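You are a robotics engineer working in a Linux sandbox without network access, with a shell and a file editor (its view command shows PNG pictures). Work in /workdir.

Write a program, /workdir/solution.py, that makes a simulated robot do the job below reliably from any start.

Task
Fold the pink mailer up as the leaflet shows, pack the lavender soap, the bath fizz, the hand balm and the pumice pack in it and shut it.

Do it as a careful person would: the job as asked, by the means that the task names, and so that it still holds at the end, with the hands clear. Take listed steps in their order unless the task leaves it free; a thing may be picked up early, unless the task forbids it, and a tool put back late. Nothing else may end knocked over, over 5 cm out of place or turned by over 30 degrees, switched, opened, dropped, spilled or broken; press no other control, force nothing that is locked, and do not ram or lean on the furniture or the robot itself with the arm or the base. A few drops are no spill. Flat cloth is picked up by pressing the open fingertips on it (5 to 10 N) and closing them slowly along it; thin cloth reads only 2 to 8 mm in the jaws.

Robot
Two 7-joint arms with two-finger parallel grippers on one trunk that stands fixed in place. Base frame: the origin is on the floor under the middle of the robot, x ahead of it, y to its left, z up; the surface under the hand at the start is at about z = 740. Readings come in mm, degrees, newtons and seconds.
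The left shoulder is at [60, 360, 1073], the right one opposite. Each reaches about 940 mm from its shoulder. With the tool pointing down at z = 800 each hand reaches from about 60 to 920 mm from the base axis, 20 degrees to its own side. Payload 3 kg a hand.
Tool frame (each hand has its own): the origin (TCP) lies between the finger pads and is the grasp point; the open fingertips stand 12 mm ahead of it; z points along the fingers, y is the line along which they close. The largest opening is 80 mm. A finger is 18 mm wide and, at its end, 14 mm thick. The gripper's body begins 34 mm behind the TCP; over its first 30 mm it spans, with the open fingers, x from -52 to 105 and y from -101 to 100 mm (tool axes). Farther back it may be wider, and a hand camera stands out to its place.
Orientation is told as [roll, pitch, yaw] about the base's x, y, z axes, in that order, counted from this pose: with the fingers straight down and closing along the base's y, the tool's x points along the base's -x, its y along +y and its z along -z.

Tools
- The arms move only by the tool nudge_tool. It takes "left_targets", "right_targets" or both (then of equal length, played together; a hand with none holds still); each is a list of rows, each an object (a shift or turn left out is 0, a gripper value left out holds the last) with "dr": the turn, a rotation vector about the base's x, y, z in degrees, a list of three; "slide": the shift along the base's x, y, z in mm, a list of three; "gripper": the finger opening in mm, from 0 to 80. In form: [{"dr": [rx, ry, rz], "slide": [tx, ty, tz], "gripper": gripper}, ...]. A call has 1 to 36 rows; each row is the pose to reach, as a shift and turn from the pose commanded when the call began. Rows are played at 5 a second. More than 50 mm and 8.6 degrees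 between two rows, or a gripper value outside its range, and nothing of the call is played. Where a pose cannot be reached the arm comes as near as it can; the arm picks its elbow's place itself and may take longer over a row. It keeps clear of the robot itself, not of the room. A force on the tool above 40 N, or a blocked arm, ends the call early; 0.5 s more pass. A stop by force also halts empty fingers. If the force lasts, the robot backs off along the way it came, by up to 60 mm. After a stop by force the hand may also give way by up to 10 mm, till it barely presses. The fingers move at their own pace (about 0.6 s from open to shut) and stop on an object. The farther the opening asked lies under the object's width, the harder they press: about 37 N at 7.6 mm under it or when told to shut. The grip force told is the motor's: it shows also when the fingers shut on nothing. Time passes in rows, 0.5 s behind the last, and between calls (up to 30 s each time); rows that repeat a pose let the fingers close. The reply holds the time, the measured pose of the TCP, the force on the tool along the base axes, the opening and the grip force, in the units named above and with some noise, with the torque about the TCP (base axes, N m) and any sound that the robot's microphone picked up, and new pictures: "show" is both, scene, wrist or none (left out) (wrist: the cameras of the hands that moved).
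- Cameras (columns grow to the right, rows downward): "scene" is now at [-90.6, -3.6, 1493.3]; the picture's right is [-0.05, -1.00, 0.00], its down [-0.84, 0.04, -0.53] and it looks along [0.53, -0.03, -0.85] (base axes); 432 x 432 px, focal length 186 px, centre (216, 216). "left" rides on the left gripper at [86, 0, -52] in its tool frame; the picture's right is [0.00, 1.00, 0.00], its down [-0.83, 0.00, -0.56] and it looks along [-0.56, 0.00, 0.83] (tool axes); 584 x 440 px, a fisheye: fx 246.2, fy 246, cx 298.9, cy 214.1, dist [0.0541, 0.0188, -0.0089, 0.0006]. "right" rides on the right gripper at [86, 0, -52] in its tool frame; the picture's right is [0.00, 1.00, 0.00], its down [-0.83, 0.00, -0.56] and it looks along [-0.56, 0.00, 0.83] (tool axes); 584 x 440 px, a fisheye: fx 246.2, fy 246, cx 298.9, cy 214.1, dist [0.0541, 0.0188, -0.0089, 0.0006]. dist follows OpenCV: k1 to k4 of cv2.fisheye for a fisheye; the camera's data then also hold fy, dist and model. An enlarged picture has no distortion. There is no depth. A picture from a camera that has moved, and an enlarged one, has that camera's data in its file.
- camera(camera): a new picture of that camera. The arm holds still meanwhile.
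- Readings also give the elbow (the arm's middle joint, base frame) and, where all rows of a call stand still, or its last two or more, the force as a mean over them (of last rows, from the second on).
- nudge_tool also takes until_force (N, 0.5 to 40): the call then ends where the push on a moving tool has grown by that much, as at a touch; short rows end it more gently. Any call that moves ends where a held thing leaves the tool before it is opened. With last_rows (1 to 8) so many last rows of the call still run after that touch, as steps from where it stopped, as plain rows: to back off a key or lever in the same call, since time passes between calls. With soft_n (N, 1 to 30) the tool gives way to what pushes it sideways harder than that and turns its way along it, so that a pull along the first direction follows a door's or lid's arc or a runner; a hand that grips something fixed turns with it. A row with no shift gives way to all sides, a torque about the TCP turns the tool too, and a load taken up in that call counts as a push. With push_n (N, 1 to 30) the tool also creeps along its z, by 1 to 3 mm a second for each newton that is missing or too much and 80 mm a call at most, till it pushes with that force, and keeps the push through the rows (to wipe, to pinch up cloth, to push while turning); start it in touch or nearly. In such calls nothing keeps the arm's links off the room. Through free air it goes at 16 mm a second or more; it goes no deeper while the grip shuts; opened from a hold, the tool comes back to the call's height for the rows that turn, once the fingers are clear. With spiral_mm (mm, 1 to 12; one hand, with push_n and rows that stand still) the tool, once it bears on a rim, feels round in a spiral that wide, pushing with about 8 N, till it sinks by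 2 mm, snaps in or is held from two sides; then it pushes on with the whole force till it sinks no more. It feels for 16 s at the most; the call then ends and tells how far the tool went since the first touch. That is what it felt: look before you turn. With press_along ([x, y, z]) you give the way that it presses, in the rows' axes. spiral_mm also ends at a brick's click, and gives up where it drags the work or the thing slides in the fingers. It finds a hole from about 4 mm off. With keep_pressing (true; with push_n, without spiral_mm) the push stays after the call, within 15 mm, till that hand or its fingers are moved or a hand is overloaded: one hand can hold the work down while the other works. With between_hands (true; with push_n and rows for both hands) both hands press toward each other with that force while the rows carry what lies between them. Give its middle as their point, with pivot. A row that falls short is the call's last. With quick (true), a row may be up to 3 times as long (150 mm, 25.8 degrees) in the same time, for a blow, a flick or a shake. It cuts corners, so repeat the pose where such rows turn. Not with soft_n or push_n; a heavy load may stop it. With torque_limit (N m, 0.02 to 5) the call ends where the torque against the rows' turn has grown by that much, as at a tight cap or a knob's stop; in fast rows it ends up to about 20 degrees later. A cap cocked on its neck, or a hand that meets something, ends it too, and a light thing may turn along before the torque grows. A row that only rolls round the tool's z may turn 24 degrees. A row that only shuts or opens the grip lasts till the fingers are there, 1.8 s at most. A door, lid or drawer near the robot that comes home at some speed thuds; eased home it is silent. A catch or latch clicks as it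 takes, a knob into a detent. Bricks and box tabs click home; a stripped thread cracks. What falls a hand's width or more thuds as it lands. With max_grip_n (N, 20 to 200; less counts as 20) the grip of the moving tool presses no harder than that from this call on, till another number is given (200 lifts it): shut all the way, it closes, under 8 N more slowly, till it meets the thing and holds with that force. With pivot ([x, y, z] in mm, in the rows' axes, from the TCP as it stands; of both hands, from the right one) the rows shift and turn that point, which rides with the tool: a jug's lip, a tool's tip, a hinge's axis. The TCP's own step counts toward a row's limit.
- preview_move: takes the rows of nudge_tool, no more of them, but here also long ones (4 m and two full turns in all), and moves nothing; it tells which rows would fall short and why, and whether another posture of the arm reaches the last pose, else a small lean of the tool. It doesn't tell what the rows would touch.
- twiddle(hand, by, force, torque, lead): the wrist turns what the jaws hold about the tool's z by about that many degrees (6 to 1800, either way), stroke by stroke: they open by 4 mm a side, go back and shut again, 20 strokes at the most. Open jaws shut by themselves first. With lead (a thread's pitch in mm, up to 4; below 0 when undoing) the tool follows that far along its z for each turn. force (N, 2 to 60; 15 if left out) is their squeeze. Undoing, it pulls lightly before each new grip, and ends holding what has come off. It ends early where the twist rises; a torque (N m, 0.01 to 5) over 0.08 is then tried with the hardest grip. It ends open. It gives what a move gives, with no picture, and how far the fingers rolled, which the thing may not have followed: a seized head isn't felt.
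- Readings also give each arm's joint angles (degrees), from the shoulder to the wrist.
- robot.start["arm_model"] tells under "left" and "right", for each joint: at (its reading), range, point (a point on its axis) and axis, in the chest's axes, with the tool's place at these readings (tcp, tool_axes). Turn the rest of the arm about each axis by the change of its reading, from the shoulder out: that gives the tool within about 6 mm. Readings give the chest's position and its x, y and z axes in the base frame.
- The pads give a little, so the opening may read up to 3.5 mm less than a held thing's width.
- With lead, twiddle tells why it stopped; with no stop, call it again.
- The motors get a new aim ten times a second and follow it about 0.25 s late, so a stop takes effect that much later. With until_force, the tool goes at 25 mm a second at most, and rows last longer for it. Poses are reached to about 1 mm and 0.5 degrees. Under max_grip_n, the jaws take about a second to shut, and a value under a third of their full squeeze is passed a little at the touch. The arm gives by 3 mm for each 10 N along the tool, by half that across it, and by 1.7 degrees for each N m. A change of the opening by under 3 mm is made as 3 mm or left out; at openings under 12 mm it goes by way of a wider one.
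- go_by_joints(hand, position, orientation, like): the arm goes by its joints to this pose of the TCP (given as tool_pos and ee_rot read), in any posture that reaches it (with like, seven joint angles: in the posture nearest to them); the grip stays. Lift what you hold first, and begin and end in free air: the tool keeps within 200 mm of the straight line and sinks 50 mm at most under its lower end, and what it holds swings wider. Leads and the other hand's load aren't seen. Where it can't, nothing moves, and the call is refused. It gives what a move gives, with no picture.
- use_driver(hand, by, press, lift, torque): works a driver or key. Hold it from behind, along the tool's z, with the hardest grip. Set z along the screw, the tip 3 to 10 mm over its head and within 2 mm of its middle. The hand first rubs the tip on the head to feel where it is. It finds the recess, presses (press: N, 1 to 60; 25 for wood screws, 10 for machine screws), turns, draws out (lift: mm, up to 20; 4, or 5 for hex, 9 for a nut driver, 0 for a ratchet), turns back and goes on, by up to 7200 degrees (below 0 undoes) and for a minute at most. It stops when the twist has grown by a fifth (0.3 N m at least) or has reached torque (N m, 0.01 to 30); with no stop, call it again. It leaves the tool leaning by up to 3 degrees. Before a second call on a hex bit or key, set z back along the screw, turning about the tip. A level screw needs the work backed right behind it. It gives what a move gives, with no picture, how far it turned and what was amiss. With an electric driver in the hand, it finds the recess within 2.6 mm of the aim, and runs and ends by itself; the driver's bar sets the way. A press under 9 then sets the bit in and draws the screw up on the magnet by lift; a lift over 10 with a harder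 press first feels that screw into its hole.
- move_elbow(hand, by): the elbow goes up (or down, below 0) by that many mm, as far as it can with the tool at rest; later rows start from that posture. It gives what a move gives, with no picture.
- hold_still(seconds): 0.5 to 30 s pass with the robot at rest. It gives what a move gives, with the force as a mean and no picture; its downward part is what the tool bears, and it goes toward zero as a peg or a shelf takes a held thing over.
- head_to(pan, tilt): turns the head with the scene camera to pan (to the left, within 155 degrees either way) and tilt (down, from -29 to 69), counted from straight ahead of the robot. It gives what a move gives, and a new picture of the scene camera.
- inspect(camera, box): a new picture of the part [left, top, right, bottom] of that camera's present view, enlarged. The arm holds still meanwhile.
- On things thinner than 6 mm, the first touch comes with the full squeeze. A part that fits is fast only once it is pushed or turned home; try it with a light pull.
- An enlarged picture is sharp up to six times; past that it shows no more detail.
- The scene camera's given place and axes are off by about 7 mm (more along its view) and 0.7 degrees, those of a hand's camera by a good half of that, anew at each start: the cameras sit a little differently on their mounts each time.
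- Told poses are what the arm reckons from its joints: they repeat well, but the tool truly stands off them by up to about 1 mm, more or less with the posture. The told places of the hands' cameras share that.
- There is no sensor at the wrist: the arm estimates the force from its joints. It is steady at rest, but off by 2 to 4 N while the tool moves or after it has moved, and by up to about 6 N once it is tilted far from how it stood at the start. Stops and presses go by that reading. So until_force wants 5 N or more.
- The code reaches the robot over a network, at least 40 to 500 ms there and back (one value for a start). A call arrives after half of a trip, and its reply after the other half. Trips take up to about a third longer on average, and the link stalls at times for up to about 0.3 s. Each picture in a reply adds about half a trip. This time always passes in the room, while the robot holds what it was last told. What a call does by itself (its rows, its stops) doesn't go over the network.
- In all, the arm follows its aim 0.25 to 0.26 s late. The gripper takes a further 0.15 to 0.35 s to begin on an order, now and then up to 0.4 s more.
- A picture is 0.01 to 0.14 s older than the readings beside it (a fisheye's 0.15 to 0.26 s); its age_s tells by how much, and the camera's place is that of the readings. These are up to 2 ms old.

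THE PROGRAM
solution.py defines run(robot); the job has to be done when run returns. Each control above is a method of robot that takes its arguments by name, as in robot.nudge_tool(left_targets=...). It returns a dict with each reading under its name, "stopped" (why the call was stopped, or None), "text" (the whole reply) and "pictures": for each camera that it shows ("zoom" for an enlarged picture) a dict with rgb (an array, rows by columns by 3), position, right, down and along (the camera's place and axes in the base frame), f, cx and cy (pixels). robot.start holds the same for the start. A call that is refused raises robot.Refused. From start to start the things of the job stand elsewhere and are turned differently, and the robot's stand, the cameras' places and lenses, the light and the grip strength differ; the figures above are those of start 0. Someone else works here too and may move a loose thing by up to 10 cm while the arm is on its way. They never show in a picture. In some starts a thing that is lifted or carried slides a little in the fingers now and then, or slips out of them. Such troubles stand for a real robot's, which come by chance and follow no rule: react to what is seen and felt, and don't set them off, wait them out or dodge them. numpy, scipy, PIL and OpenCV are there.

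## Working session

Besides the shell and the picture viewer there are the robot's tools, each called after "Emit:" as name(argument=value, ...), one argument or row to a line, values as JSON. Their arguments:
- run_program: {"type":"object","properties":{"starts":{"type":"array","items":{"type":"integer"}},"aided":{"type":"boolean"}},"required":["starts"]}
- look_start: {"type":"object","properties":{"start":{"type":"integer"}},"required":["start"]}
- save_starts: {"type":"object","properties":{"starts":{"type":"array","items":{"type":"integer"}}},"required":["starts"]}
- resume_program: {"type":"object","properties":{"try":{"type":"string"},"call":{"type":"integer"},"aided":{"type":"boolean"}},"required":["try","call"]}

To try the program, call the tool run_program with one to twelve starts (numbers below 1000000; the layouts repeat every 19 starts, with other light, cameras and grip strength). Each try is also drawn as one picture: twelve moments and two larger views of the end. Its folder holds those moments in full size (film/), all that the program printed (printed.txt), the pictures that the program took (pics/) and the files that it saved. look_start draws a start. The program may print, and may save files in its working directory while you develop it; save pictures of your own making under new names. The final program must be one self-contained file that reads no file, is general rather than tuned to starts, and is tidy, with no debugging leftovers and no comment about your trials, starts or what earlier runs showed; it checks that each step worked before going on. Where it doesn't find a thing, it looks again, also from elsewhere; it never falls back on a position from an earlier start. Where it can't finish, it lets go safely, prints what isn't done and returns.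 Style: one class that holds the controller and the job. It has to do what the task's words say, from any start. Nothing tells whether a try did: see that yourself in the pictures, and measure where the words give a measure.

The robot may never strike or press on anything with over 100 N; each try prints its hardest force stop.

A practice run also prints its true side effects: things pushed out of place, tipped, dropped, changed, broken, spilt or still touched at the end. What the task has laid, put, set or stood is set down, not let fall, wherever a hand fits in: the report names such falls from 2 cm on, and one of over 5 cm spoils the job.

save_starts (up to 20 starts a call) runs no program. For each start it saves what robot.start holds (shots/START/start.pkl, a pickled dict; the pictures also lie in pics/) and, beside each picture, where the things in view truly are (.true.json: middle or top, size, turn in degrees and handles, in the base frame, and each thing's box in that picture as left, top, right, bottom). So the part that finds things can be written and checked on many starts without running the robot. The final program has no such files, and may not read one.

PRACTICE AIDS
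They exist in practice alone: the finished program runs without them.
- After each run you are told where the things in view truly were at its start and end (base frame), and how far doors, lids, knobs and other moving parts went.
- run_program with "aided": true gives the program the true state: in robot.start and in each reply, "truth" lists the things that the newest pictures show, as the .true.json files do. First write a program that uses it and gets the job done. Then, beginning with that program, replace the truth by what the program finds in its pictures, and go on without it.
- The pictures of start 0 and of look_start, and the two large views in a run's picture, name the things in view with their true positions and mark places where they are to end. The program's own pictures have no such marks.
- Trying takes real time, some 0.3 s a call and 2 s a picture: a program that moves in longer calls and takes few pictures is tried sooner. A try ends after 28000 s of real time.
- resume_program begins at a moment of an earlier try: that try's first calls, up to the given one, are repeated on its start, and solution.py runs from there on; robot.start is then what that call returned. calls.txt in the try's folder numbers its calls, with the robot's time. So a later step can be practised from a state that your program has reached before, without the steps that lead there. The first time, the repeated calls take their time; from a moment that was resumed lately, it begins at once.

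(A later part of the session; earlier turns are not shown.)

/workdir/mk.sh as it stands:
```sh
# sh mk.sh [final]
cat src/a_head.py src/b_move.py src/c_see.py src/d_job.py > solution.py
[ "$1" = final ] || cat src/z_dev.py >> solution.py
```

View /workdir/pics/leaf.png

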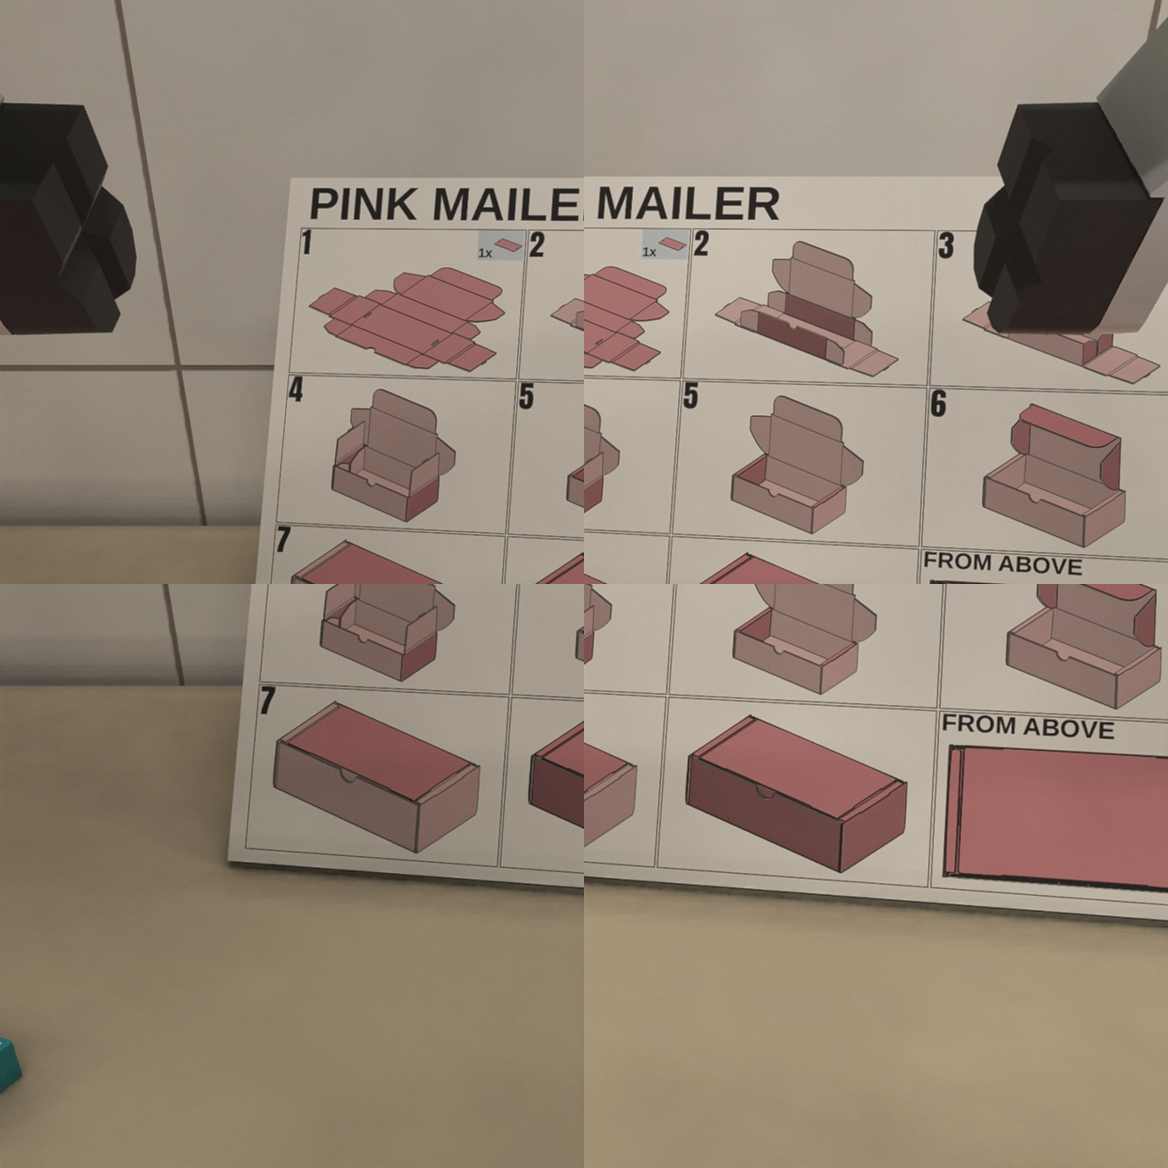

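View /workdir/runs/083_start87/film.png

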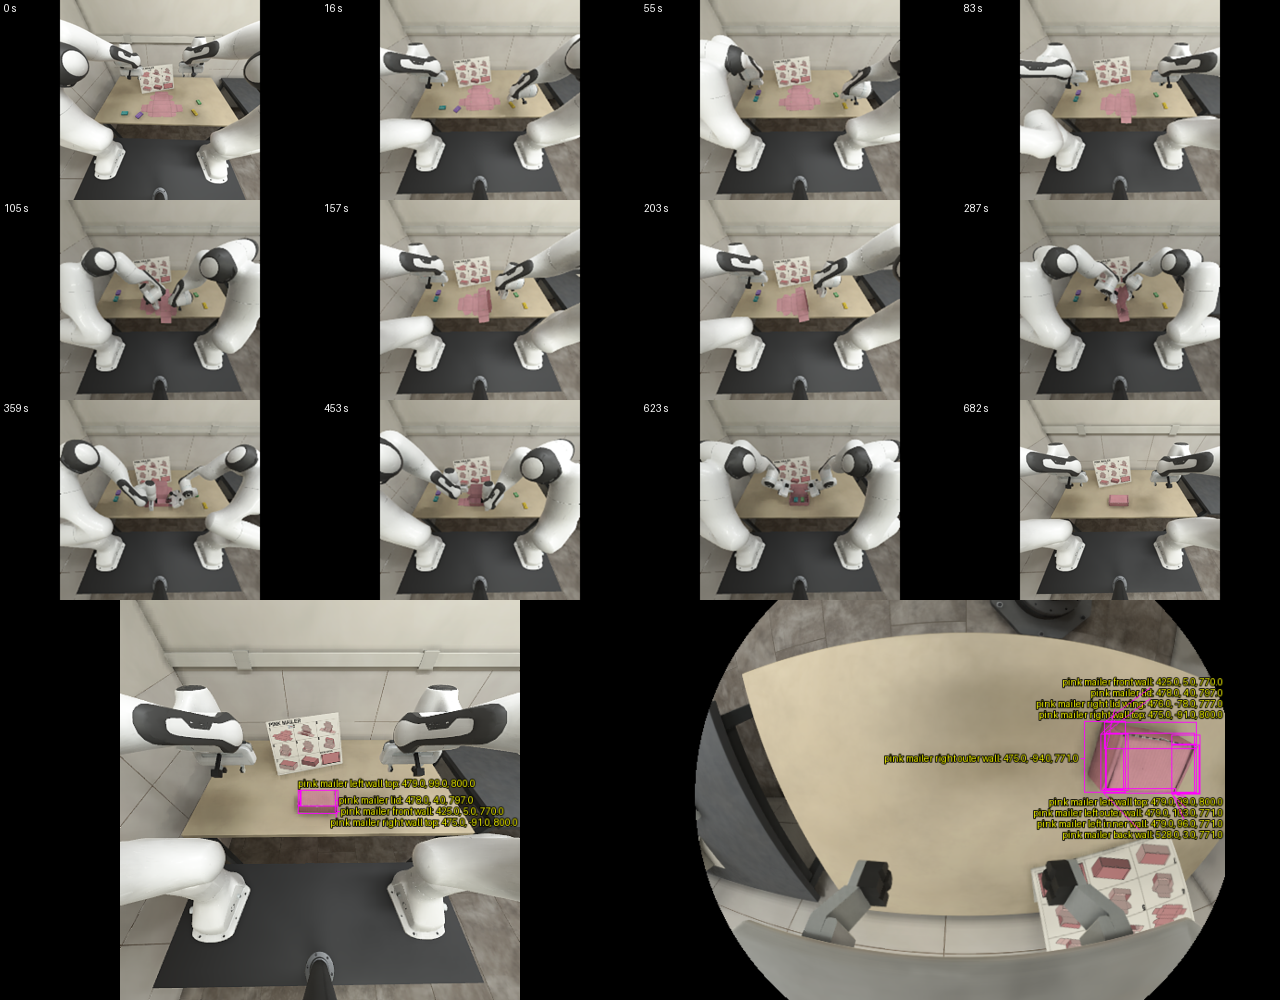

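```bash
cd /workdir && sh mk.sh && python3 dev/mock.py | tail -4; sh mk.sh final && awk 'length>120' solution.py; python3 -m pyflakes solution.py 2>&1 | head; grep -n "open(\|pickle\|truth" solution.py; wc -l solution.py; cp -r src dev/src_084; cp solution.py dev/solution_084.py
```

```text
Could not shut the lid: the lid is not down
Not done: shut the lid
t=711
mock: 403 calls, 711 s
python3.13: No module named pyflakes
1366 solution.py
```

Emit:
run_program(
  starts=[88,89,90,91,92,93,94,95,96,97,98,99],
  aided=false,
)

```text
start 88: the program ran to its end; ended at 692 s after 327 calls; force stops 1, the hardest at 40 N; side effects: none; picture: runs/084_start88/film.png
truly, at the start (base frame, mm): pink mailer middle [493.0, -82.0, 741.0], turned 107.0 degrees; lavender soap middle [500.0, 249.0, 749.0], turned -88.0 degrees; pink mailer inside top [489.0, -83.0, 743.0], turned 107.0 degrees; bath fizz middle [478.0, 389.0, 749.0], turned -168.0 degrees; hand balm middle [440.0, -358.0, 749.0], turned -151.0 degrees; pumice pack middle [497.0, -429.0, 749.0], turned -175.0 degrees; pink mailer left inner wall middle [549.0, -265.0, 741.0], turned to -0.0 degrees (shut 90.0, open 0.0); pink mailer left wall top middle [540.0, -235.0, 741.0], turned to -0.0 degrees (shut 90.0, open 0.0); pink mailer left outer wall middle [530.0, -204.0, 741.0], turned to -0.0 degrees (shut 90.0, open 0.0); pink mailer right front ear middle [534.0, 54.0, 741.0], turned to -0.0 degrees (shut 90.0, open 0.0); pink mailer left front ear middle [603.0, -171.0, 741.0], turned to -0.0 degrees (shut 90.0, open 0.0); pink mailer right inner wall middle [437.0, 101.0, 741.0], turned to 0.0 degrees (shut 90.0, open 0.0); pink mailer right wall top middle [446.0, 71.0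, 741.0], turned to -0.0 degrees (shut 90.0, open 0.0); pink mailer left back ear middle [452.0, -217.0, 741.0], turned to 0.0 degrees (shut 90.0, open 0.0); pink mailer right outer wall middle [455.0, 40.0, 741.0], turned to -0.0 degrees (shut 90.0, open 0.0); pink mailer left lid wing middle [372.0, -232.0, 741.0], turned to 0.0 degrees (shut 90.0, open 0.0)
truly, at the end (base frame, mm): pink mailer middle [476.0, 3.0, 741.0], turned -91.0 degrees; pink mailer left wall top middle [478.0, 99.0, 800.0], turned to 89.8 degrees (shut 90.0, open 0.0); pink mailer right wall top middle [474.0, -92.0, 799.0], turned to 90.5 degrees (shut 90.0, open 0.0); pink mailer left outer wall middle [478.0, 102.0, 771.0], turned to 89.5 degrees (shut 90.0, open 0.0); pink mailer right outer wall middle [474.0, -95.0, 771.0], turned to 89.5 degrees (shut 90.0, open 0.0); pink mailer left inner wall middle [478.0, 95.0, 771.0], turned to 89.5 degrees (shut 90.0, open 0.0); pink mailer right front ear middle [445.0, -91.0, 769.0], turned to 89.4 degrees (shut 90.0, open 0.0); pink mailer left lid wing middle [479.0, 87.0, 776.0], turned to 98.7 degrees (shut 90.0, open 0.0); pink mailer right inner wall middle [474.0, -88.0, 771.0], turned to 88.8 degrees (shut 90.0, open 0.0); pink mailer right lid wing middle [476.0, -79.0, 777.0], turned to 103.3 degrees (shut 90.0, open 0.0); pink mailer lid middle [477.0, 3.0, 797.0], turned to 91.5 degrees (shut 90.0, open 0.0); pink mailer front wall middle [424.0, 4.0, 770.0], turned to 89.3 degrees (shut 90.0, open 0.0); pink mailer tuck flap middle [427.0, 4.0, 769.0], turned to 88.0 degrees (shut 90.0, open 0.0); pink mailer back wall middle [527.0, 2.0, 771.0], turned to 91.2 degrees (shut 90.0, open 0.0)
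truly, parts that move: pink mailer left inner wall turns from 90 (shut) to 0 (open) degrees: -0 at the start, -0 to 109.8 on the way, 89.5 at the end; pink mailer left wall top turns from 90 (shut) to 0 (open) degrees: -0 at the start, -0 to 99.2 on the way, 89.8 at the end; pink mailer left outer wall turns from 90 (shut) to 0 (open) degrees: -0 at the start, -0 to 90.4 on the way, 89.5 at the end; pink mailer right front ear turns from 90 (shut) to 0 (open) degrees: -0 at the start, -35.6 to 163.1 on the way, 89.4 at the end; pink mailer left front ear turns from 90 (shut) to 0 (open) degrees: -0 at the start, -34.3 to 167.2 on the way, 89.4 at the end; pink mailer right inner wall turns from 90 (shut) to 0 (open) degrees: 0 at the start, 0 to 105.6 on the way, 88.8 at the end; pink mailer right wall top turns from 90 (shut) to 0 (open) degrees: -0 at the start, -0 to 99.2 on the way, 90.5 at the end; pink mailer left back ear turns from 90 (shut) to 0 (open) degrees: 0 at the start, -4.2 to 150.7 on the way, 89.5 at the end
Could not raise the front and back walls: stopped in row 13 (right hand): the force on the tool passed its limit at 40 N (the readings are from after the stop); the commanded pose is now the measured one
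The mailer is folded, packed and shut.

start 89: the program ran to its end; ended at 514 s after 301 calls; force stops 0; side effects: none; picture: runs/084_start89/film.png
truly, at the start (base frame, mm): pink mailer middle [586.0, 15.0, 741.0], turned -122.0 degrees; lavender soap middle [518.0, 279.0, 749.0], turned -26.0 degrees; pink mailer inside top [589.0, 13.0, 743.0], turned -122.0 degrees; bath fizz middle [675.0, 409.0, 749.0], turned 59.0 degrees; hand balm middle [583.0, -277.0, 749.0], turned 21.0 degrees; pumice pack middle [576.0, -360.0, 749.0], turned 49.0 degrees; pink mailer right lid wing middle [663.0, -162.0, 741.0], turned to 0.0 degrees (shut 90.0, open 0.0); pink mailer right back ear middle [590.0, -126.0, 741.0], turned to 0.0 degrees (shut 90.0, open 0.0); pink mailer right inner wall middle [483.0, -146.0, 741.0], turned to 0.0 degrees (shut 90.0, open 0.0); pink mailer right wall top middle [500.0, -120.0, 741.0], turned to -0.0 degrees (shut 90.0, open 0.0); pink mailer left front ear middle [582.0, 157.0, 741.0], turned to -0.0 degrees (shut 90.0, open 0.0); pink mailer right outer wall middle [517.0, -92.0, 741.0], turned to -0.0 degrees (shut 90.0, open 0.0); pink mailer left inner wall middle [688.0, 177.0, 741.0], turned to -0.0 degrees (shut 90.0, open 0.0); pink mailer left wall top middle [672.0, 150.0, 741.0], turned to -0.0 degrees (shut 90.0, open 0.0); pink mailer lid middle [720.0, -70.0, 741.0], turned to -0.0 degrees (shut 90.0, open 0.0); pink mailer left outer wall middle [654.0, 123.0, 741.0], turned to -0.0 degrees (shut 90.0, open 0.0)
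truly, at the end (base frame, mm): pink mailer middle [524.0, 3.0, 741.0], turned -90.0 degrees; pink mailer left wall top middle [523.0, 99.0, 800.0], turned to 90.4 degrees (shut 90.0, open 0.0); pink mailer right wall top middle [525.0, -92.0, 800.0], turned to 90.3 degrees (shut 90.0, open 0.0); pink mailer left outer wall middle [523.0, 102.0, 771.0], turned to 89.5 degrees (shut 90.0, open 0.0); pink mailer left inner wall middle [523.0, 95.0, 771.0], turned to 88.9 degrees (shut 90.0, open 0.0); pink mailer left lid wing middle [524.0, 88.0, 776.0], turned to 97.1 degrees (shut 90.0, open 0.0); pink mailer right outer wall middle [525.0, -95.0, 771.0], turned to 89.5 degrees (shut 90.0, open 0.0); pink mailer right inner wall middle [525.0, -88.0, 771.0], turned to 89.0 degrees (shut 90.0, open 0.0); pink mailer right lid wing middle [526.0, -79.0, 777.0], turned to 103.3 degrees (shut 90.0, open 0.0); pink mailer lid middle [524.0, 3.0, 797.0], turned to 91.5 degrees (shut 90.0, open 0.0); pink mailer front wall middle [472.0, 3.0, 770.0], turned to 89.3 degrees (shut 90.0, open 0.0); pink mailer tuck flap middle [475.0, 3.0, 769.0], turned to 88.0 degrees (shut 90.0, open 0.0); pink mailer back wall middle [575.0, 4.0, 771.0], turned to 91.2 degrees (shut 90.0, open 0.0)
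truly, parts that move: pink mailer right lid wing turns from 90 (shut) to 0 (open) degrees: 0 at the start, -1 to 172 on the way, 103.3 at the end; pink mailer right back ear turns from 90 (shut) to 0 (open) degrees: 0 at the start, -11.3 to 145.9 on the way, 89.5 at the end; pink mailer right inner wall turns from 90 (shut) to 0 (open) degrees: 0 at the start, 0 to 107.7 on the way, 89 at the end; pink mailer right wall top turns from 90 (shut) to 0 (open) degrees: -0 at the start, -0 to 99 on the way, 90.3 at the end; pink mailer left front ear turns from 90 (shut) to 0 (open) degrees: -0 at the start, -26.2 to 165.9 on the way, 89.4 at the end; pink mailer right outer wall turns from 90 (shut) to 0 (open) degrees: -0 at the start, -0 to 90.4 on the way, 89.5 at the end; pink mailer left inner wall turns from 90 (shut) to 0 (open) degrees: -0 at the start, -0 to 108.3 on the way, 88.9 at the end; pink mailer left wall top turns from 90 (shut) to 0 (open) degrees: -0 at the start, -0 to 98.9 on the way, 90.4 at the end
The mailer is folded, packed and shut.

start 90: the program ran to its end; ended at 620 s after 345 calls; force stops 0; side effects: none; picture: runs/084_start90/film.png
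truly, at the start (base frame, mm): pink mailer middle [576.0, -143.0, 741.0], turned 59.0 degrees; lavender soap middle [444.0, 363.0, 749.0], turned -24.0 degrees; pink mailer inside top [573.0, -141.0, 743.0], turned 59.0 degrees; bath fizz middle [522.0, 152.0, 749.0], turned 16.0 degrees; hand balm middle [381.0, -276.0, 749.0], turned -27.0 degrees; pumice pack middle [515.0, -481.0, 749.0], turned 13.0 degrees; pink mailer right lid wing middle [496.0, 33.0, 741.0], turned to 0.0 degrees (shut 90.0, open 0.0); pink mailer right back ear middle [570.0, -1.0, 741.0], turned to 0.0 degrees (shut 90.0, open 0.0); pink mailer right inner wall middle [676.0, 21.0, 741.0], turned to -0.0 degrees (shut 90.0, open 0.0); pink mailer right wall top middle [660.0, -6.0, 741.0], turned to -0.0 degrees (shut 90.0, open 0.0); pink mailer right outer wall middle [643.0, -34.0, 741.0], turned to -0.0 degrees (shut 90.0, open 0.0); pink mailer left back ear middle [448.0, -202.0, 741.0], turned to 0.0 degrees (shut 90.0, open 0.0); pink mailer left wall top middle [493.0, -279.0, 741.0], turned to -0.0 degrees (shut 90.0, open 0.0); pink mailer left outer wall middle [510.0, -251.0, 741.0], turned to -0.0 degrees (shut 90.0, open 0.0); pink mailer left inner wall middle [477.0, -306.0, 741.0], turned to -0.0 degrees (shut 90.0, open 0.0); pink mailer lid middle [440.0, -60.0, 741.0], turned to -0.0 degrees (shut 90.0, open 0.0)
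truly, at the end (base frame, mm): pink mailer middle [480.0, 12.0, 741.0], turned -89.0 degrees; pink mailer left wall top middle [478.0, 107.0, 800.0], turned to 90.1 degrees (shut 90.0, open 0.0); pink mailer right inner wall middle [485.0, -180.0, 743.0], turned to 1.0 degrees (shut 90.0, open 0.0); pink mailer left outer wall middle [478.0, 110.0, 771.0], turned to 89.5 degrees (shut 90.0, open 0.0); pink mailer right wall top middle [484.0, -148.0, 742.0], turned to 0.9 degrees (shut 90.0, open 0.0); pink mailer left inner wall middle [478.0, 103.0, 771.0], turned to 89.2 degrees (shut 90.0, open 0.0); pink mailer left lid wing middle [480.0, 96.0, 776.0], turned to 97.7 degrees (shut 90.0, open 0.0); pink mailer right front ear middle [453.0, -86.0, 770.0], turned to 84.8 degrees (shut 90.0, open 0.0); pink mailer right outer wall middle [483.0, -116.0, 742.0], turned to 0.0 degrees (shut 90.0, open 0.0); pink mailer right lid wing middle [484.0, -70.0, 777.0], turned to 103.3 degrees (shut 90.0, open 0.0); pink mailer right back ear middle [512.0, -84.0, 769.0], turned to 86.1 degrees (shut 90.0, open 0.0); pink mailer lid middle [482.0, 12.0, 797.0], turned to 92.3 degrees (shut 90.0, open 0.0); pink mailer front wall middle [428.0, 10.0, 770.0], turned to 88.4 degrees (shut 90.0, open 0.0); pink mailer tuck flap middle [432.0, 10.0, 769.0], turned to 87.1 degrees (shut 90.0, open 0.0); pink mailer back wall middle [532.0, 13.0, 771.0], turned to 90.4 degrees (shut 90.0, open 0.0)
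truly, parts that move: pink mailer right lid wing turns from 90 (shut) to 0 (open) degrees: 0 at the start, 0 to 172 on the way, 103.3 at the end; pink mailer right back ear turns from 90 (shut) to 0 (open) degrees: 0 at the start, -11.6 to 151.6 on the way, 86.1 at the end; pink mailer right inner wall turns from 90 (shut) to 0 (open) degrees: -0 at the start, -0 to 3.2 on the way, 1 at the end; pink mailer right wall top turns from 90 (shut) to 0 (open) degrees: -0 at the start, -0 to 3.9 on the way, 0.9 at the end; pink mailer right outer wall turns from 90 (shut) to 0 (open) degrees: -0 at the start, -0 to 9.7 on the way, 0 at the end; pink mailer left back ear turns from 90 (shut) to 0 (open) degrees: 0 at the start, -0.9 to 150.7 on the way, 89.4 at the end; pink mailer left wall top turns from 90 (shut) to 0 (open) degrees: -0 at the start, -0 to 90.3 on the way, 90.1 at the end; pink mailer left outer wall turns from 90 (shut) to 0 (open) degrees: -0 at the start, -0 to 90.5 on the way, 89.5 at the end
Could not put the gifts aside: stopped in row 3 (right hand): the held thing left the tool; the commanded pose is now the measured one
Could not fold up the first side: the side is not between the fingers
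The mailer is folded, packed and shut.

start 91: the program ran to its end; ended at 664 s after 363 calls; force stops 2, the hardest at 40 N; side effects: none; picture: runs/084_start91/film.png
truly, at the start (base frame, mm): pink mailer middle [414.0, 93.0, 741.0], turned 154.0 degrees; lavender soap middle [679.0, 302.0, 749.0], turned 72.0 degrees; pink mailer inside top [412.0, 90.0, 743.0], turned 154.0 degrees; bath fizz middle [484.0, 263.0, 749.0], turned 141.0 degrees; hand balm middle [589.0, -96.0, 749.0], turned 44.0 degrees; pumice pack middle [569.0, -265.0, 749.0], turned 128.0 degrees; pink mailer left lid wing middle [441.0, -98.0, 741.0], turned to 0.0 degrees (shut 90.0, open 0.0); pink mailer left back ear middle [485.0, -29.0, 741.0], turned to 0.0 degrees (shut 90.0, open 0.0); pink mailer front wall middle [449.0, 165.0, 741.0], turned to 0.0 degrees (shut 90.0, open 0.0); pink mailer right front ear middle [343.0, 216.0, 741.0], turned to -0.0 degrees (shut 90.0, open 0.0); pink mailer left inner wall middle [586.0, 9.0, 741.0], turned to -0.0 degrees (shut 90.0, open 0.0); pink mailer left wall top middle [558.0, 23.0, 741.0], turned to -0.0 degrees (shut 90.0, open 0.0); pink mailer left front ear middle [554.0, 113.0, 741.0], turned to -0.0 degrees (shut 90.0, open 0.0); pink mailer left outer wall middle [529.0, 37.0, 741.0], turned to -0.0 degrees (shut 90.0, open 0.0); pink mailer tuck flap middle [311.0, -117.0, 741.0], turned to -0.0 degrees (shut 90.0, open 0.0); pink mailer lid middle [344.0, -50.0, 741.0], turned to -0.0 degrees (shut 90.0, open 0.0)
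truly, at the end (base frame, mm): pink mailer middle [479.0, -1.0, 741.0], turned -90.0 degrees; pink mailer right wall top middle [480.0, -96.0, 800.0], turned to 90.2 degrees (shut 90.0, open 0.0); pink mailer left wall top middle [478.0, 95.0, 800.0], turned to 89.9 degrees (shut 90.0, open 0.0); pink mailer right outer wall middle [480.0, -99.0, 771.0], turned to 89.5 degrees (shut 90.0, open 0.0); pink mailer left outer wall middle [478.0, 98.0, 771.0], turned to 89.5 degrees (shut 90.0, open 0.0); pink mailer right inner wall middle [479.0, -92.0, 771.0], turned to 89.1 degrees (shut 90.0, open 0.0); pink mailer left inner wall middle [479.0, 91.0, 771.0], turned to 89.4 degrees (shut 90.0, open 0.0); pink mailer right lid wing middle [480.0, -83.0, 777.0], turned to 103.3 degrees (shut 90.0, open 0.0); pink mailer left lid wing middle [480.0, 83.0, 776.0], turned to 99.0 degrees (shut 90.0, open 0.0); pink mailer lid middle [479.0, -1.0, 797.0], turned to 91.5 degrees (shut 90.0, open 0.0); pink mailer front wall middle [427.0, -1.0, 770.0], turned to 89.2 degrees (shut 90.0, open 0.0); pink mailer tuck flap middle [430.0, -1.0, 769.0], turned to 88.1 degrees (shut 90.0, open 0.0); pink mailer back wall middle [530.0, 0.0, 771.0], turned to 91.2 degrees (shut 90.0, open 0.0)
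truly, parts that move: pink mailer left lid wing turns from 90 (shut) to 0 (open) degrees: 0 at the start, 0 to 171.8 on the way, 99 at the end; pink mailer left back ear turns from 90 (shut) to 0 (open) degrees: 0 at the start, -6.3 to 150.2 on the way, 89.5 at the end; pink mailer front wall turns from 90 (shut) to 0 (open) degrees: 0 at the start, 0 to 149.5 on the way, 89.2 at the end; pink mailer right front ear turns from 90 (shut) to 0 (open) degrees: -0 at the start, -33.5 to 161.8 on the way, 89.4 at the end; pink mailer left inner wall turns from 90 (shut) to 0 (open) degrees: -0 at the start, -0 to 107.7 on the way, 89.4 at the end; pink mailer left wall top turns from 90 (shut) to 0 (open) degrees: -0 at the start, -0 to 99.1 on the way, 89.9 at the end; pink mailer left front ear turns from 90 (shut) to 0 (open) degrees: -0 at the start, -32.8 to 165.4 on the way, 89.4 at the end; pink mailer left outer wall turns from 90 (shut) to 0 (open) degrees: -0 at the start, -0 to 90.5 on the way, 89.5 at the end
Could not raise the front and back walls: stopped in row 13 (right hand): the force on the tool passed its limit at 40 N (the readings are from after the stop); the commanded pose is now the measured one
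Could not raise the front and back walls: stopped in row 12 (right hand): the force on the tool passed its limit at 40 N (the readings are from after the stop); the commanded pose is now the measured one
The mailer is folded, packed and shut.

start 92: the program ran to its end; ended at 503 s after 305 calls; force stops 1, the hardest at 40 N; side effects: none; picture: runs/084_start92/film.png
truly, at the start (base frame, mm): pink mailer middle [491.0, -85.0, 741.0], turned -154.0 degrees; lavender soap middle [367.0, 335.0, 749.0], turned -147.0 degrees; pink mailer inside top [493.0, -89.0, 743.0], turned -154.0 degrees; bath fizz middle [636.0, 137.0, 749.0], turned -174.0 degrees; hand balm middle [341.0, -428.0, 749.0], turned 168.0 degrees; pumice pack middle [483.0, -463.0, 749.0], turned -64.0 degrees; pink mailer front wall middle [456.0, -13.0, 741.0], turned to 0.0 degrees (shut 90.0, open 0.0); pink mailer right lid wing middle [463.0, -276.0, 741.0], turned to 0.0 degrees (shut 90.0, open 0.0); pink mailer tuck flap middle [593.0, -297.0, 741.0], turned to -0.0 degrees (shut 90.0, open 0.0); pink mailer right front ear middle [351.0, -65.0, 741.0], turned to -0.0 degrees (shut 90.0, open 0.0); pink mailer lid middle [560.0, -229.0, 741.0], turned to -0.0 degrees (shut 90.0, open 0.0); pink mailer left front ear middle [562.0, 37.0, 741.0], turned to -0.0 degrees (shut 90.0, open 0.0); pink mailer right back ear middle [420.0, -207.0, 741.0], turned to 0.0 degrees (shut 90.0, open 0.0); pink mailer right outer wall middle [376.0, -141.0, 741.0], turned to -0.0 degrees (shut 90.0, open 0.0); pink mailer back wall middle [526.0, -158.0, 741.0], turned to -0.0 degrees (shut 90.0, open 0.0); pink mailer left outer wall middle [606.0, -30.0, 741.0], turned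 to -0.0 degrees (shut 90.0, open 0.0)
truly, at the end (base frame, mm): pink mailer middle [472.0, 1.0, 741.0], turned -90.0 degrees; pink mailer left wall top middle [473.0, 96.0, 800.0], turned to 90.1 degrees (shut 90.0, open 0.0); pink mailer right wall top middle [472.0, -94.0, 800.0], turned to 90.3 degrees (shut 90.0, open 0.0); pink mailer left outer wall middle [473.0, 100.0, 771.0], turned to 89.5 degrees (shut 90.0, open 0.0); pink mailer right outer wall middle [472.0, -98.0, 771.0], turned to 89.5 degrees (shut 90.0, open 0.0); pink mailer left inner wall middle [473.0, 92.0, 771.0], turned to 89.2 degrees (shut 90.0, open 0.0); pink mailer right inner wall middle [472.0, -90.0, 771.0], turned to 88.9 degrees (shut 90.0, open 0.0); pink mailer left lid wing middle [474.0, 85.0, 776.0], turned to 97.6 degrees (shut 90.0, open 0.0); pink mailer right lid wing middle [473.0, -81.0, 777.0], turned to 103.3 degrees (shut 90.0, open 0.0); pink mailer lid middle [473.0, 1.0, 797.0], turned to 91.5 degrees (shut 90.0, open 0.0); pink mailer front wall middle [420.0, 1.0, 770.0], turned to 89.2 degrees (shut 90.0, open 0.0); pink mailer tuck flap middle [423.0, 1.0, 769.0], turned to 88.0 degrees (shut 90.0, open 0.0); pink mailer back wall middle [523.0, 1.0, 771.0], turned to 91.2 degrees (shut 90.0, open 0.0)
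truly, parts that move: pink mailer front wall turns from 90 (shut) to 0 (open) degrees: 0 at the start, 0 to 148.5 on the way, 89.2 at the end; pink mailer right lid wing turns from 90 (shut) to 0 (open) degrees: 0 at the start, -0.8 to 172 on the way, 103.3 at the end; pink mailer tuck flap turns from 90 (shut) to 0 (open) degrees: -0 at the start, -0.5 to 114.3 on the way, 88 at the end; pink mailer right front ear turns from 90 (shut) to 0 (open) degrees: -0 at the start, -28 to 166.1 on the way, 89.4 at the end; pink mailer lid turns from 90 (shut) to 0 (open) degrees: -0 at the start, -25.4 to 91.5 on the way, 91.5 at the end; pink mailer left front ear turns from 90 (shut) to 0 (open) degrees: -0 at the start, -28 to 166.2 on the way, 89.4 at the end; pink mailer right back ear turns from 90 (shut) to 0 (open) degrees: 0 at the start, -9.1 to 145.8 on the way, 89.5 at the end; pink mailer right outer wall turns from 90 (shut) to 0 (open) degrees: -0 at the start, -0 to 90.5 on the way, 89.5 at the end
The mailer is folded, packed and shut.

start 93: the program ran to its end; ended at 527 s after 314 calls; force stops 1, the hardest at 40 N; side effects: none; picture: runs/084_start93/film.png
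truly, at the start (base frame, mm): pink mailer middle [539.0, 59.0, 741.0], turned -73.0 degrees; lavender soap middle [577.0, 303.0, 749.0], turned -66.0 degrees; pink mailer inside top [543.0, 61.0, 743.0], turned -73.0 degrees; bath fizz middle [675.0, 341.0, 749.0], turned -29.0 degrees; hand balm middle [400.0, -323.0, 749.0], turned 164.0 degrees; pumice pack middle [597.0, -352.0, 749.0], turned -80.0 degrees; pink mailer left inner wall middle [482.0, 242.0, 741.0], turned to -0.0 degrees (shut 90.0, open 0.0); pink mailer left wall top middle [492.0, 212.0, 741.0], turned to -0.0 degrees (shut 90.0, open 0.0); pink mailer left outer wall middle [501.0, 181.0, 741.0], turned to -0.0 degrees (shut 90.0, open 0.0); pink mailer left back ear middle [580.0, 195.0, 741.0], turned to 0.0 degrees (shut 90.0, open 0.0); pink mailer right inner wall middle [597.0, -123.0, 741.0], turned to -0.0 degrees (shut 90.0, open 0.0); pink mailer left lid wing middle [660.0, 210.0, 741.0], turned to 0.0 degrees (shut 90.0, open 0.0); pink mailer left front ear middle [429.0, 148.0, 741.0], turned to -0.0 degrees (shut 90.0, open 0.0); pink mailer right wall top middle [587.0, -93.0, 741.0], turned to -0.0 degrees (shut 90.0, open 0.0); pink mailer right outer wall middle [577.0, -62.0, 741.0], turned to -0.0 degrees (shut 90.0, open 0.0); pink mailer right front ear middle [499.0, -76.0, 741.0], turned to -0.0 degrees (shut 90.0, open 0.0)
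truly, at the end (base frame, mm): pink mailer middle [483.0, 6.0, 741.0], turned -92.0 degrees; pink mailer left wall top middle [487.0, 102.0, 799.0], turned to 90.5 degrees (shut 90.0, open 0.0); pink mailer right wall top middle [480.0, -89.0, 800.0], turned to 90.4 degrees (shut 90.0, open 0.0); pink mailer left outer wall middle [487.0, 105.0, 771.0], turned to 89.5 degrees (shut 90.0, open 0.0); pink mailer left inner wall middle [487.0, 98.0, 771.0], turned to 88.7 degrees (shut 90.0, open 0.0); pink mailer left lid wing middle [488.0, 90.0, 776.0], turned to 97.9 degrees (shut 90.0, open 0.0); pink mailer right outer wall middle [480.0, -92.0, 771.0], turned to 89.5 degrees (shut 90.0, open 0.0); pink mailer right front ear middle [451.0, -88.0, 769.0], turned to 89.4 degrees (shut 90.0, open 0.0); pink mailer right inner wall middle [480.0, -85.0, 771.0], turned to 88.9 degrees (shut 90.0, open 0.0); pink mailer right lid wing middle [482.0, -76.0, 777.0], turned to 103.3 degrees (shut 90.0, open 0.0); pink mailer lid middle [484.0, 6.0, 797.0], turned to 91.5 degrees (shut 90.0, open 0.0); pink mailer front wall middle [432.0, 8.0, 770.0], turned to 89.2 degrees (shut 90.0, open 0.0); pink mailer tuck flap middle [435.0, 8.0, 769.0], turned to 88.1 degrees (shut 90.0, open 0.0); pink mailer back wall middle [534.0, 5.0, 771.0], turned to 91.2 degrees (shut 90.0, open 0.0)
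truly, parts that move: pink mailer left inner wall turns from 90 (shut) to 0 (open) degrees: -0 at the start, -0 to 106.6 on the way, 88.7 at the end; pink mailer left wall top turns from 90 (shut) to 0 (open) degrees: -0 at the start, -0 to 99.1 on the way, 90.5 at the end; pink mailer left outer wall turns from 90 (shut) to 0 (open) degrees: -0 at the start, -0 to 90.4 on the way, 89.5 at the end; pink mailer left back ear turns from 90 (shut) to 0 (open) degrees: 0 at the start, -0.9 to 146.5 on the way, 89.4 at the end; pink mailer right inner wall turns from 90 (shut) to 0 (open) degrees: -0 at the start, -0 to 110.7 on the way, 88.9 at the end; pink mailer left lid wing turns from 90 (shut) to 0 (open) degrees: 0 at the start, -0.5 to 171.6 on the way, 97.9 at the end; pink mailer left front ear turns from 90 (shut) to 0 (open) degrees: -0 at the start, -27.8 to 162.2 on the way, 89.4 at the end; pink mailer right wall top turns from 90 (shut) to 0 (open) degrees: -0 at the start, -0 to 98.7 on the way, 90.4 at the end
The mailer is folded, packed and shut.

start 94: the program ran to its end; ended at 513 s after 315 calls; force stops 0; side effects: none; picture: runs/084_start94/film.png
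truly, at the start (base frame, mm): pink mailer middle [392.0, 55.0, 741.0], turned -88.0 degrees; lavender soap middle [319.0, 347.0, 749.0], turned 176.0 degrees; pink mailer inside top [396.0, 55.0, 743.0], turned -88.0 degrees; bath fizz middle [529.0, 337.0, 749.0], turned -158.0 degrees; hand balm middle [563.0, -224.0, 749.0], turned -36.0 degrees; pumice pack middle [533.0, -314.0, 749.0], turned 79.0 degrees; pink mailer right lid wing middle [556.0, -47.0, 741.0], turned to 0.0 degrees (shut 90.0, open 0.0); pink mailer left inner wall middle [383.0, 246.0, 741.0], turned to -0.0 degrees (shut 90.0, open 0.0); pink mailer left back ear middle [466.0, 175.0, 741.0], turned to 0.0 degrees (shut 90.0, open 0.0); pink mailer left wall top middle [385.0, 214.0, 741.0], turned to -0.0 degrees (shut 90.0, open 0.0); pink mailer left lid wing middle [547.0, 169.0, 741.0], turned to 0.0 degrees (shut 90.0, open 0.0); pink mailer right back ear middle [476.0, -59.0, 741.0], turned to 0.0 degrees (shut 90.0, open 0.0); mailer leaflet middle [796.0, 32.0, 873.0], turned -76.0 degrees; pink mailer left outer wall middle [386.0, 182.0, 741.0], turned to -0.0 degrees (shut 90.0, open 0.0); pink mailer right inner wall middle [400.0, -137.0, 741.0], turned to -0.0 degrees (shut 90.0, open 0.0); pink mailer right wall top middle [399.0, -105.0, 741.0], turned to -0.0 degrees (shut 90.0, open 0.0)
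truly, at the end (base frame, mm): pink mailer middle [467.0, 3.0, 741.0], turned -88.0 degrees; pink mailer left wall top middle [464.0, 98.0, 799.0], turned to 91.1 degrees (shut 90.0, open 0.0); pink mailer right wall top middle [470.0, -92.0, 800.0], turned to 90.4 degrees (shut 90.0, open 0.0); pink mailer left outer wall middle [464.0, 101.0, 771.0], turned to 89.5 degrees (shut 90.0, open 0.0); pink mailer left inner wall middle [464.0, 94.0, 771.0], turned to 88.2 degrees (shut 90.0, open 0.0); pink mailer right outer wall middle [470.0, -96.0, 771.0], turned to 89.5 degrees (shut 90.0, open 0.0); pink mailer left lid wing middle [465.0, 87.0, 776.0], turned to 97.0 degrees (shut 90.0, open 0.0); pink mailer right inner wall middle [470.0, -89.0, 771.0], turned to 88.9 degrees (shut 90.0, open 0.0); pink mailer right lid wing middle [471.0, -79.0, 777.0], turned to 103.3 degrees (shut 90.0, open 0.0); pink mailer lid middle [467.0, 3.0, 797.0], turned to 91.5 degrees (shut 90.0, open 0.0); pink mailer front wall middle [415.0, 1.0, 770.0], turned to 89.3 degrees (shut 90.0, open 0.0); pink mailer tuck flap middle [418.0, 1.0, 769.0], turned to 88.0 degrees (shut 90.0, open 0.0); pink mailer back wall middle [518.0, 4.0, 771.0], turned to 91.2 degrees (shut 90.0, open 0.0)
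truly, parts that move: pink mailer right lid wing turns from 90 (shut) to 0 (open) degrees: 0 at the start, 0 to 172 on the way, 103.3 at the end; pink mailer left inner wall turns from 90 (shut) to 0 (open) degrees: -0 at the start, -0 to 108.5 on the way, 88.2 at the end; pink mailer left back ear turns from 90 (shut) to 0 (open) degrees: 0 at the start, -13.8 to 145.1 on the way, 89.5 at the end; pink mailer left wall top turns from 90 (shut) to 0 (open) degrees: -0 at the start, -0 to 99.2 on the way, 91.1 at the end; pink mailer left lid wing turns from 90 (shut) to 0 (open) degrees: 0 at the start, -0.5 to 170.3 on the way, 97 at the end; pink mailer right back ear turns from 90 (shut) to 0 (open) degrees: 0 at the start, -13.8 to 150.4 on the way, 89.5 at the end; pink mailer left outer wall turns from 90 (shut) to 0 (open) degrees: -0 at the start, -0 to 90.4 on the way, 89.5 at the end; pink mailer right inner wall turns from 90 (shut) to 0 (open) degrees: -0 at the start, -0 to 110.7 on the way, 88.9 at the end
The mailer is folded, packed and shut.

start 95: the program ran to its end; ended at 587 s after 333 calls; force stops 1, the hardest at 40 N; side effects: none; picture: runs/084_start95/film.png
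truly, at the start (base frame, mm): pink mailer middle [569.0, 51.0, 741.0], turned 107.0 degrees; lavender soap middle [646.0, 360.0, 749.0], turned -19.0 degrees; pink mailer inside top [565.0, 50.0, 743.0], turned 107.0 degrees; bath fizz middle [756.0, 259.0, 749.0], turned -115.0 degrees; hand balm middle [773.0, -296.0, 749.0], turned -80.0 degrees; pumice pack middle [549.0, -321.0, 749.0], turned 126.0 degrees; pink mailer left inner wall middle [626.0, -132.0, 741.0], turned to -0.0 degrees (shut 90.0, open 0.0); pink mailer right inner wall middle [511.0, 233.0, 741.0], turned to 0.0 degrees (shut 90.0, open 0.0); pink mailer right front ear middle [609.0, 187.0, 741.0], turned to -0.0 degrees (shut 90.0, open 0.0); pink mailer right wall top middle [521.0, 203.0, 741.0], turned to -0.0 degrees (shut 90.0, open 0.0); pink mailer left wall top middle [616.0, -102.0, 741.0], turned to -0.0 degrees (shut 90.0, open 0.0); pink mailer right outer wall middle [530.0, 173.0, 741.0], turned to -0.0 degrees (shut 90.0, open 0.0); pink mailer left outer wall middle [607.0, -71.0, 741.0], turned to -0.0 degrees (shut 90.0, open 0.0); pink mailer left front ear middle [679.0, -37.0, 741.0], turned to -0.0 degrees (shut 90.0, open 0.0); pink mailer left back ear middle [528.0, -85.0, 741.0], turned to 0.0 degrees (shut 90.0, open 0.0); pink mailer right back ear middle [458.0, 139.0, 741.0], turned to 0.0 degrees (shut 90.0, open 0.0)
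truly, at the end (base frame, mm): pink mailer middle [487.0, 3.0, 741.0], turned -90.0 degrees; pink mailer left wall top middle [487.0, 98.0, 800.0], turned to 89.8 degrees (shut 90.0, open 0.0); pink mailer right wall top middle [487.0, -92.0, 800.0], turned to 90.2 degrees (shut 90.0, open 0.0); pink mailer left outer wall middle [487.0, 101.0, 771.0], turned to 89.5 degrees (shut 90.0, open 0.0); pink mailer right front ear middle [458.0, -92.0, 769.0], turned to 89.4 degrees (shut 90.0, open 0.0); pink mailer right outer wall middle [487.0, -96.0, 771.0], turned to 89.5 degrees (shut 90.0, open 0.0); pink mailer left inner wall middle [487.0, 94.0, 771.0], turned to 89.5 degrees (shut 90.0, open 0.0); pink mailer left lid wing middle [488.0, 87.0, 776.0], turned to 97.5 degrees (shut 90.0, open 0.0); pink mailer right inner wall middle [487.0, -89.0, 771.0], turned to 89.1 degrees (shut 90.0, open 0.0); pink mailer right lid wing middle [488.0, -79.0, 777.0], turned to 103.2 degrees (shut 90.0, open 0.0); pink mailer lid middle [487.0, 3.0, 797.0], turned to 91.5 degrees (shut 90.0, open 0.0); pink mailer front wall middle [435.0, 3.0, 770.0], turned to 89.3 degrees (shut 90.0, open 0.0); pink mailer tuck flap middle [438.0, 3.0, 769.0], turned to 88.1 degrees (shut 90.0, open 0.0); pink mailer back wall middle [538.0, 3.0, 771.0], turned to 91.2 degrees (shut 90.0, open 0.0)
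truly, parts that move: pink mailer left inner wall turns from 90 (shut) to 0 (open) degrees: -0 at the start, -0 to 109.3 on the way, 89.5 at the end; pink mailer right inner wall turns from 90 (shut) to 0 (open) degrees: 0 at the start, 0 to 109.3 on the way, 89.1 at the end; pink mailer right front ear turns from 90 (shut) to 0 (open) degrees: -0 at the start, -35.8 to 163.3 on the way, 89.4 at the end; pink mailer right wall top turns from 90 (shut) to 0 (open) degrees: -0 at the start, -0 to 99 on the way, 90.2 at the end; pink mailer left wall top turns from 90 (shut) to 0 (open) degrees: -0 at the start, -0 to 99 on the way, 89.8 at the end; pink mailer right outer wall turns from 90 (shut) to 0 (open) degrees: -0 at the start, -0 to 90.4 on the way, 89.5 at the end; pink mailer left outer wall turns from 90 (shut) to 0 (open) degrees: -0 at the start, -0 to 90.4 on the way, 89.5 at the end; pink mailer left front ear turns from 90 (shut) to 0 (open) degrees: -0 at the start, -34.6 to 168.4 on the way, 89.4 at the end
Could not raise the front and back walls: stopped in row 14 (right hand): the force on the tool passed its limit at 40 N (the readings are from after the stop); the commanded pose is now the measured one
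The mailer is folded, packed and shut.

start 96: the program ran to its end; ended at 548 s after 310 calls; force stops 0; side effects: none; picture: runs/084_start96/film.png
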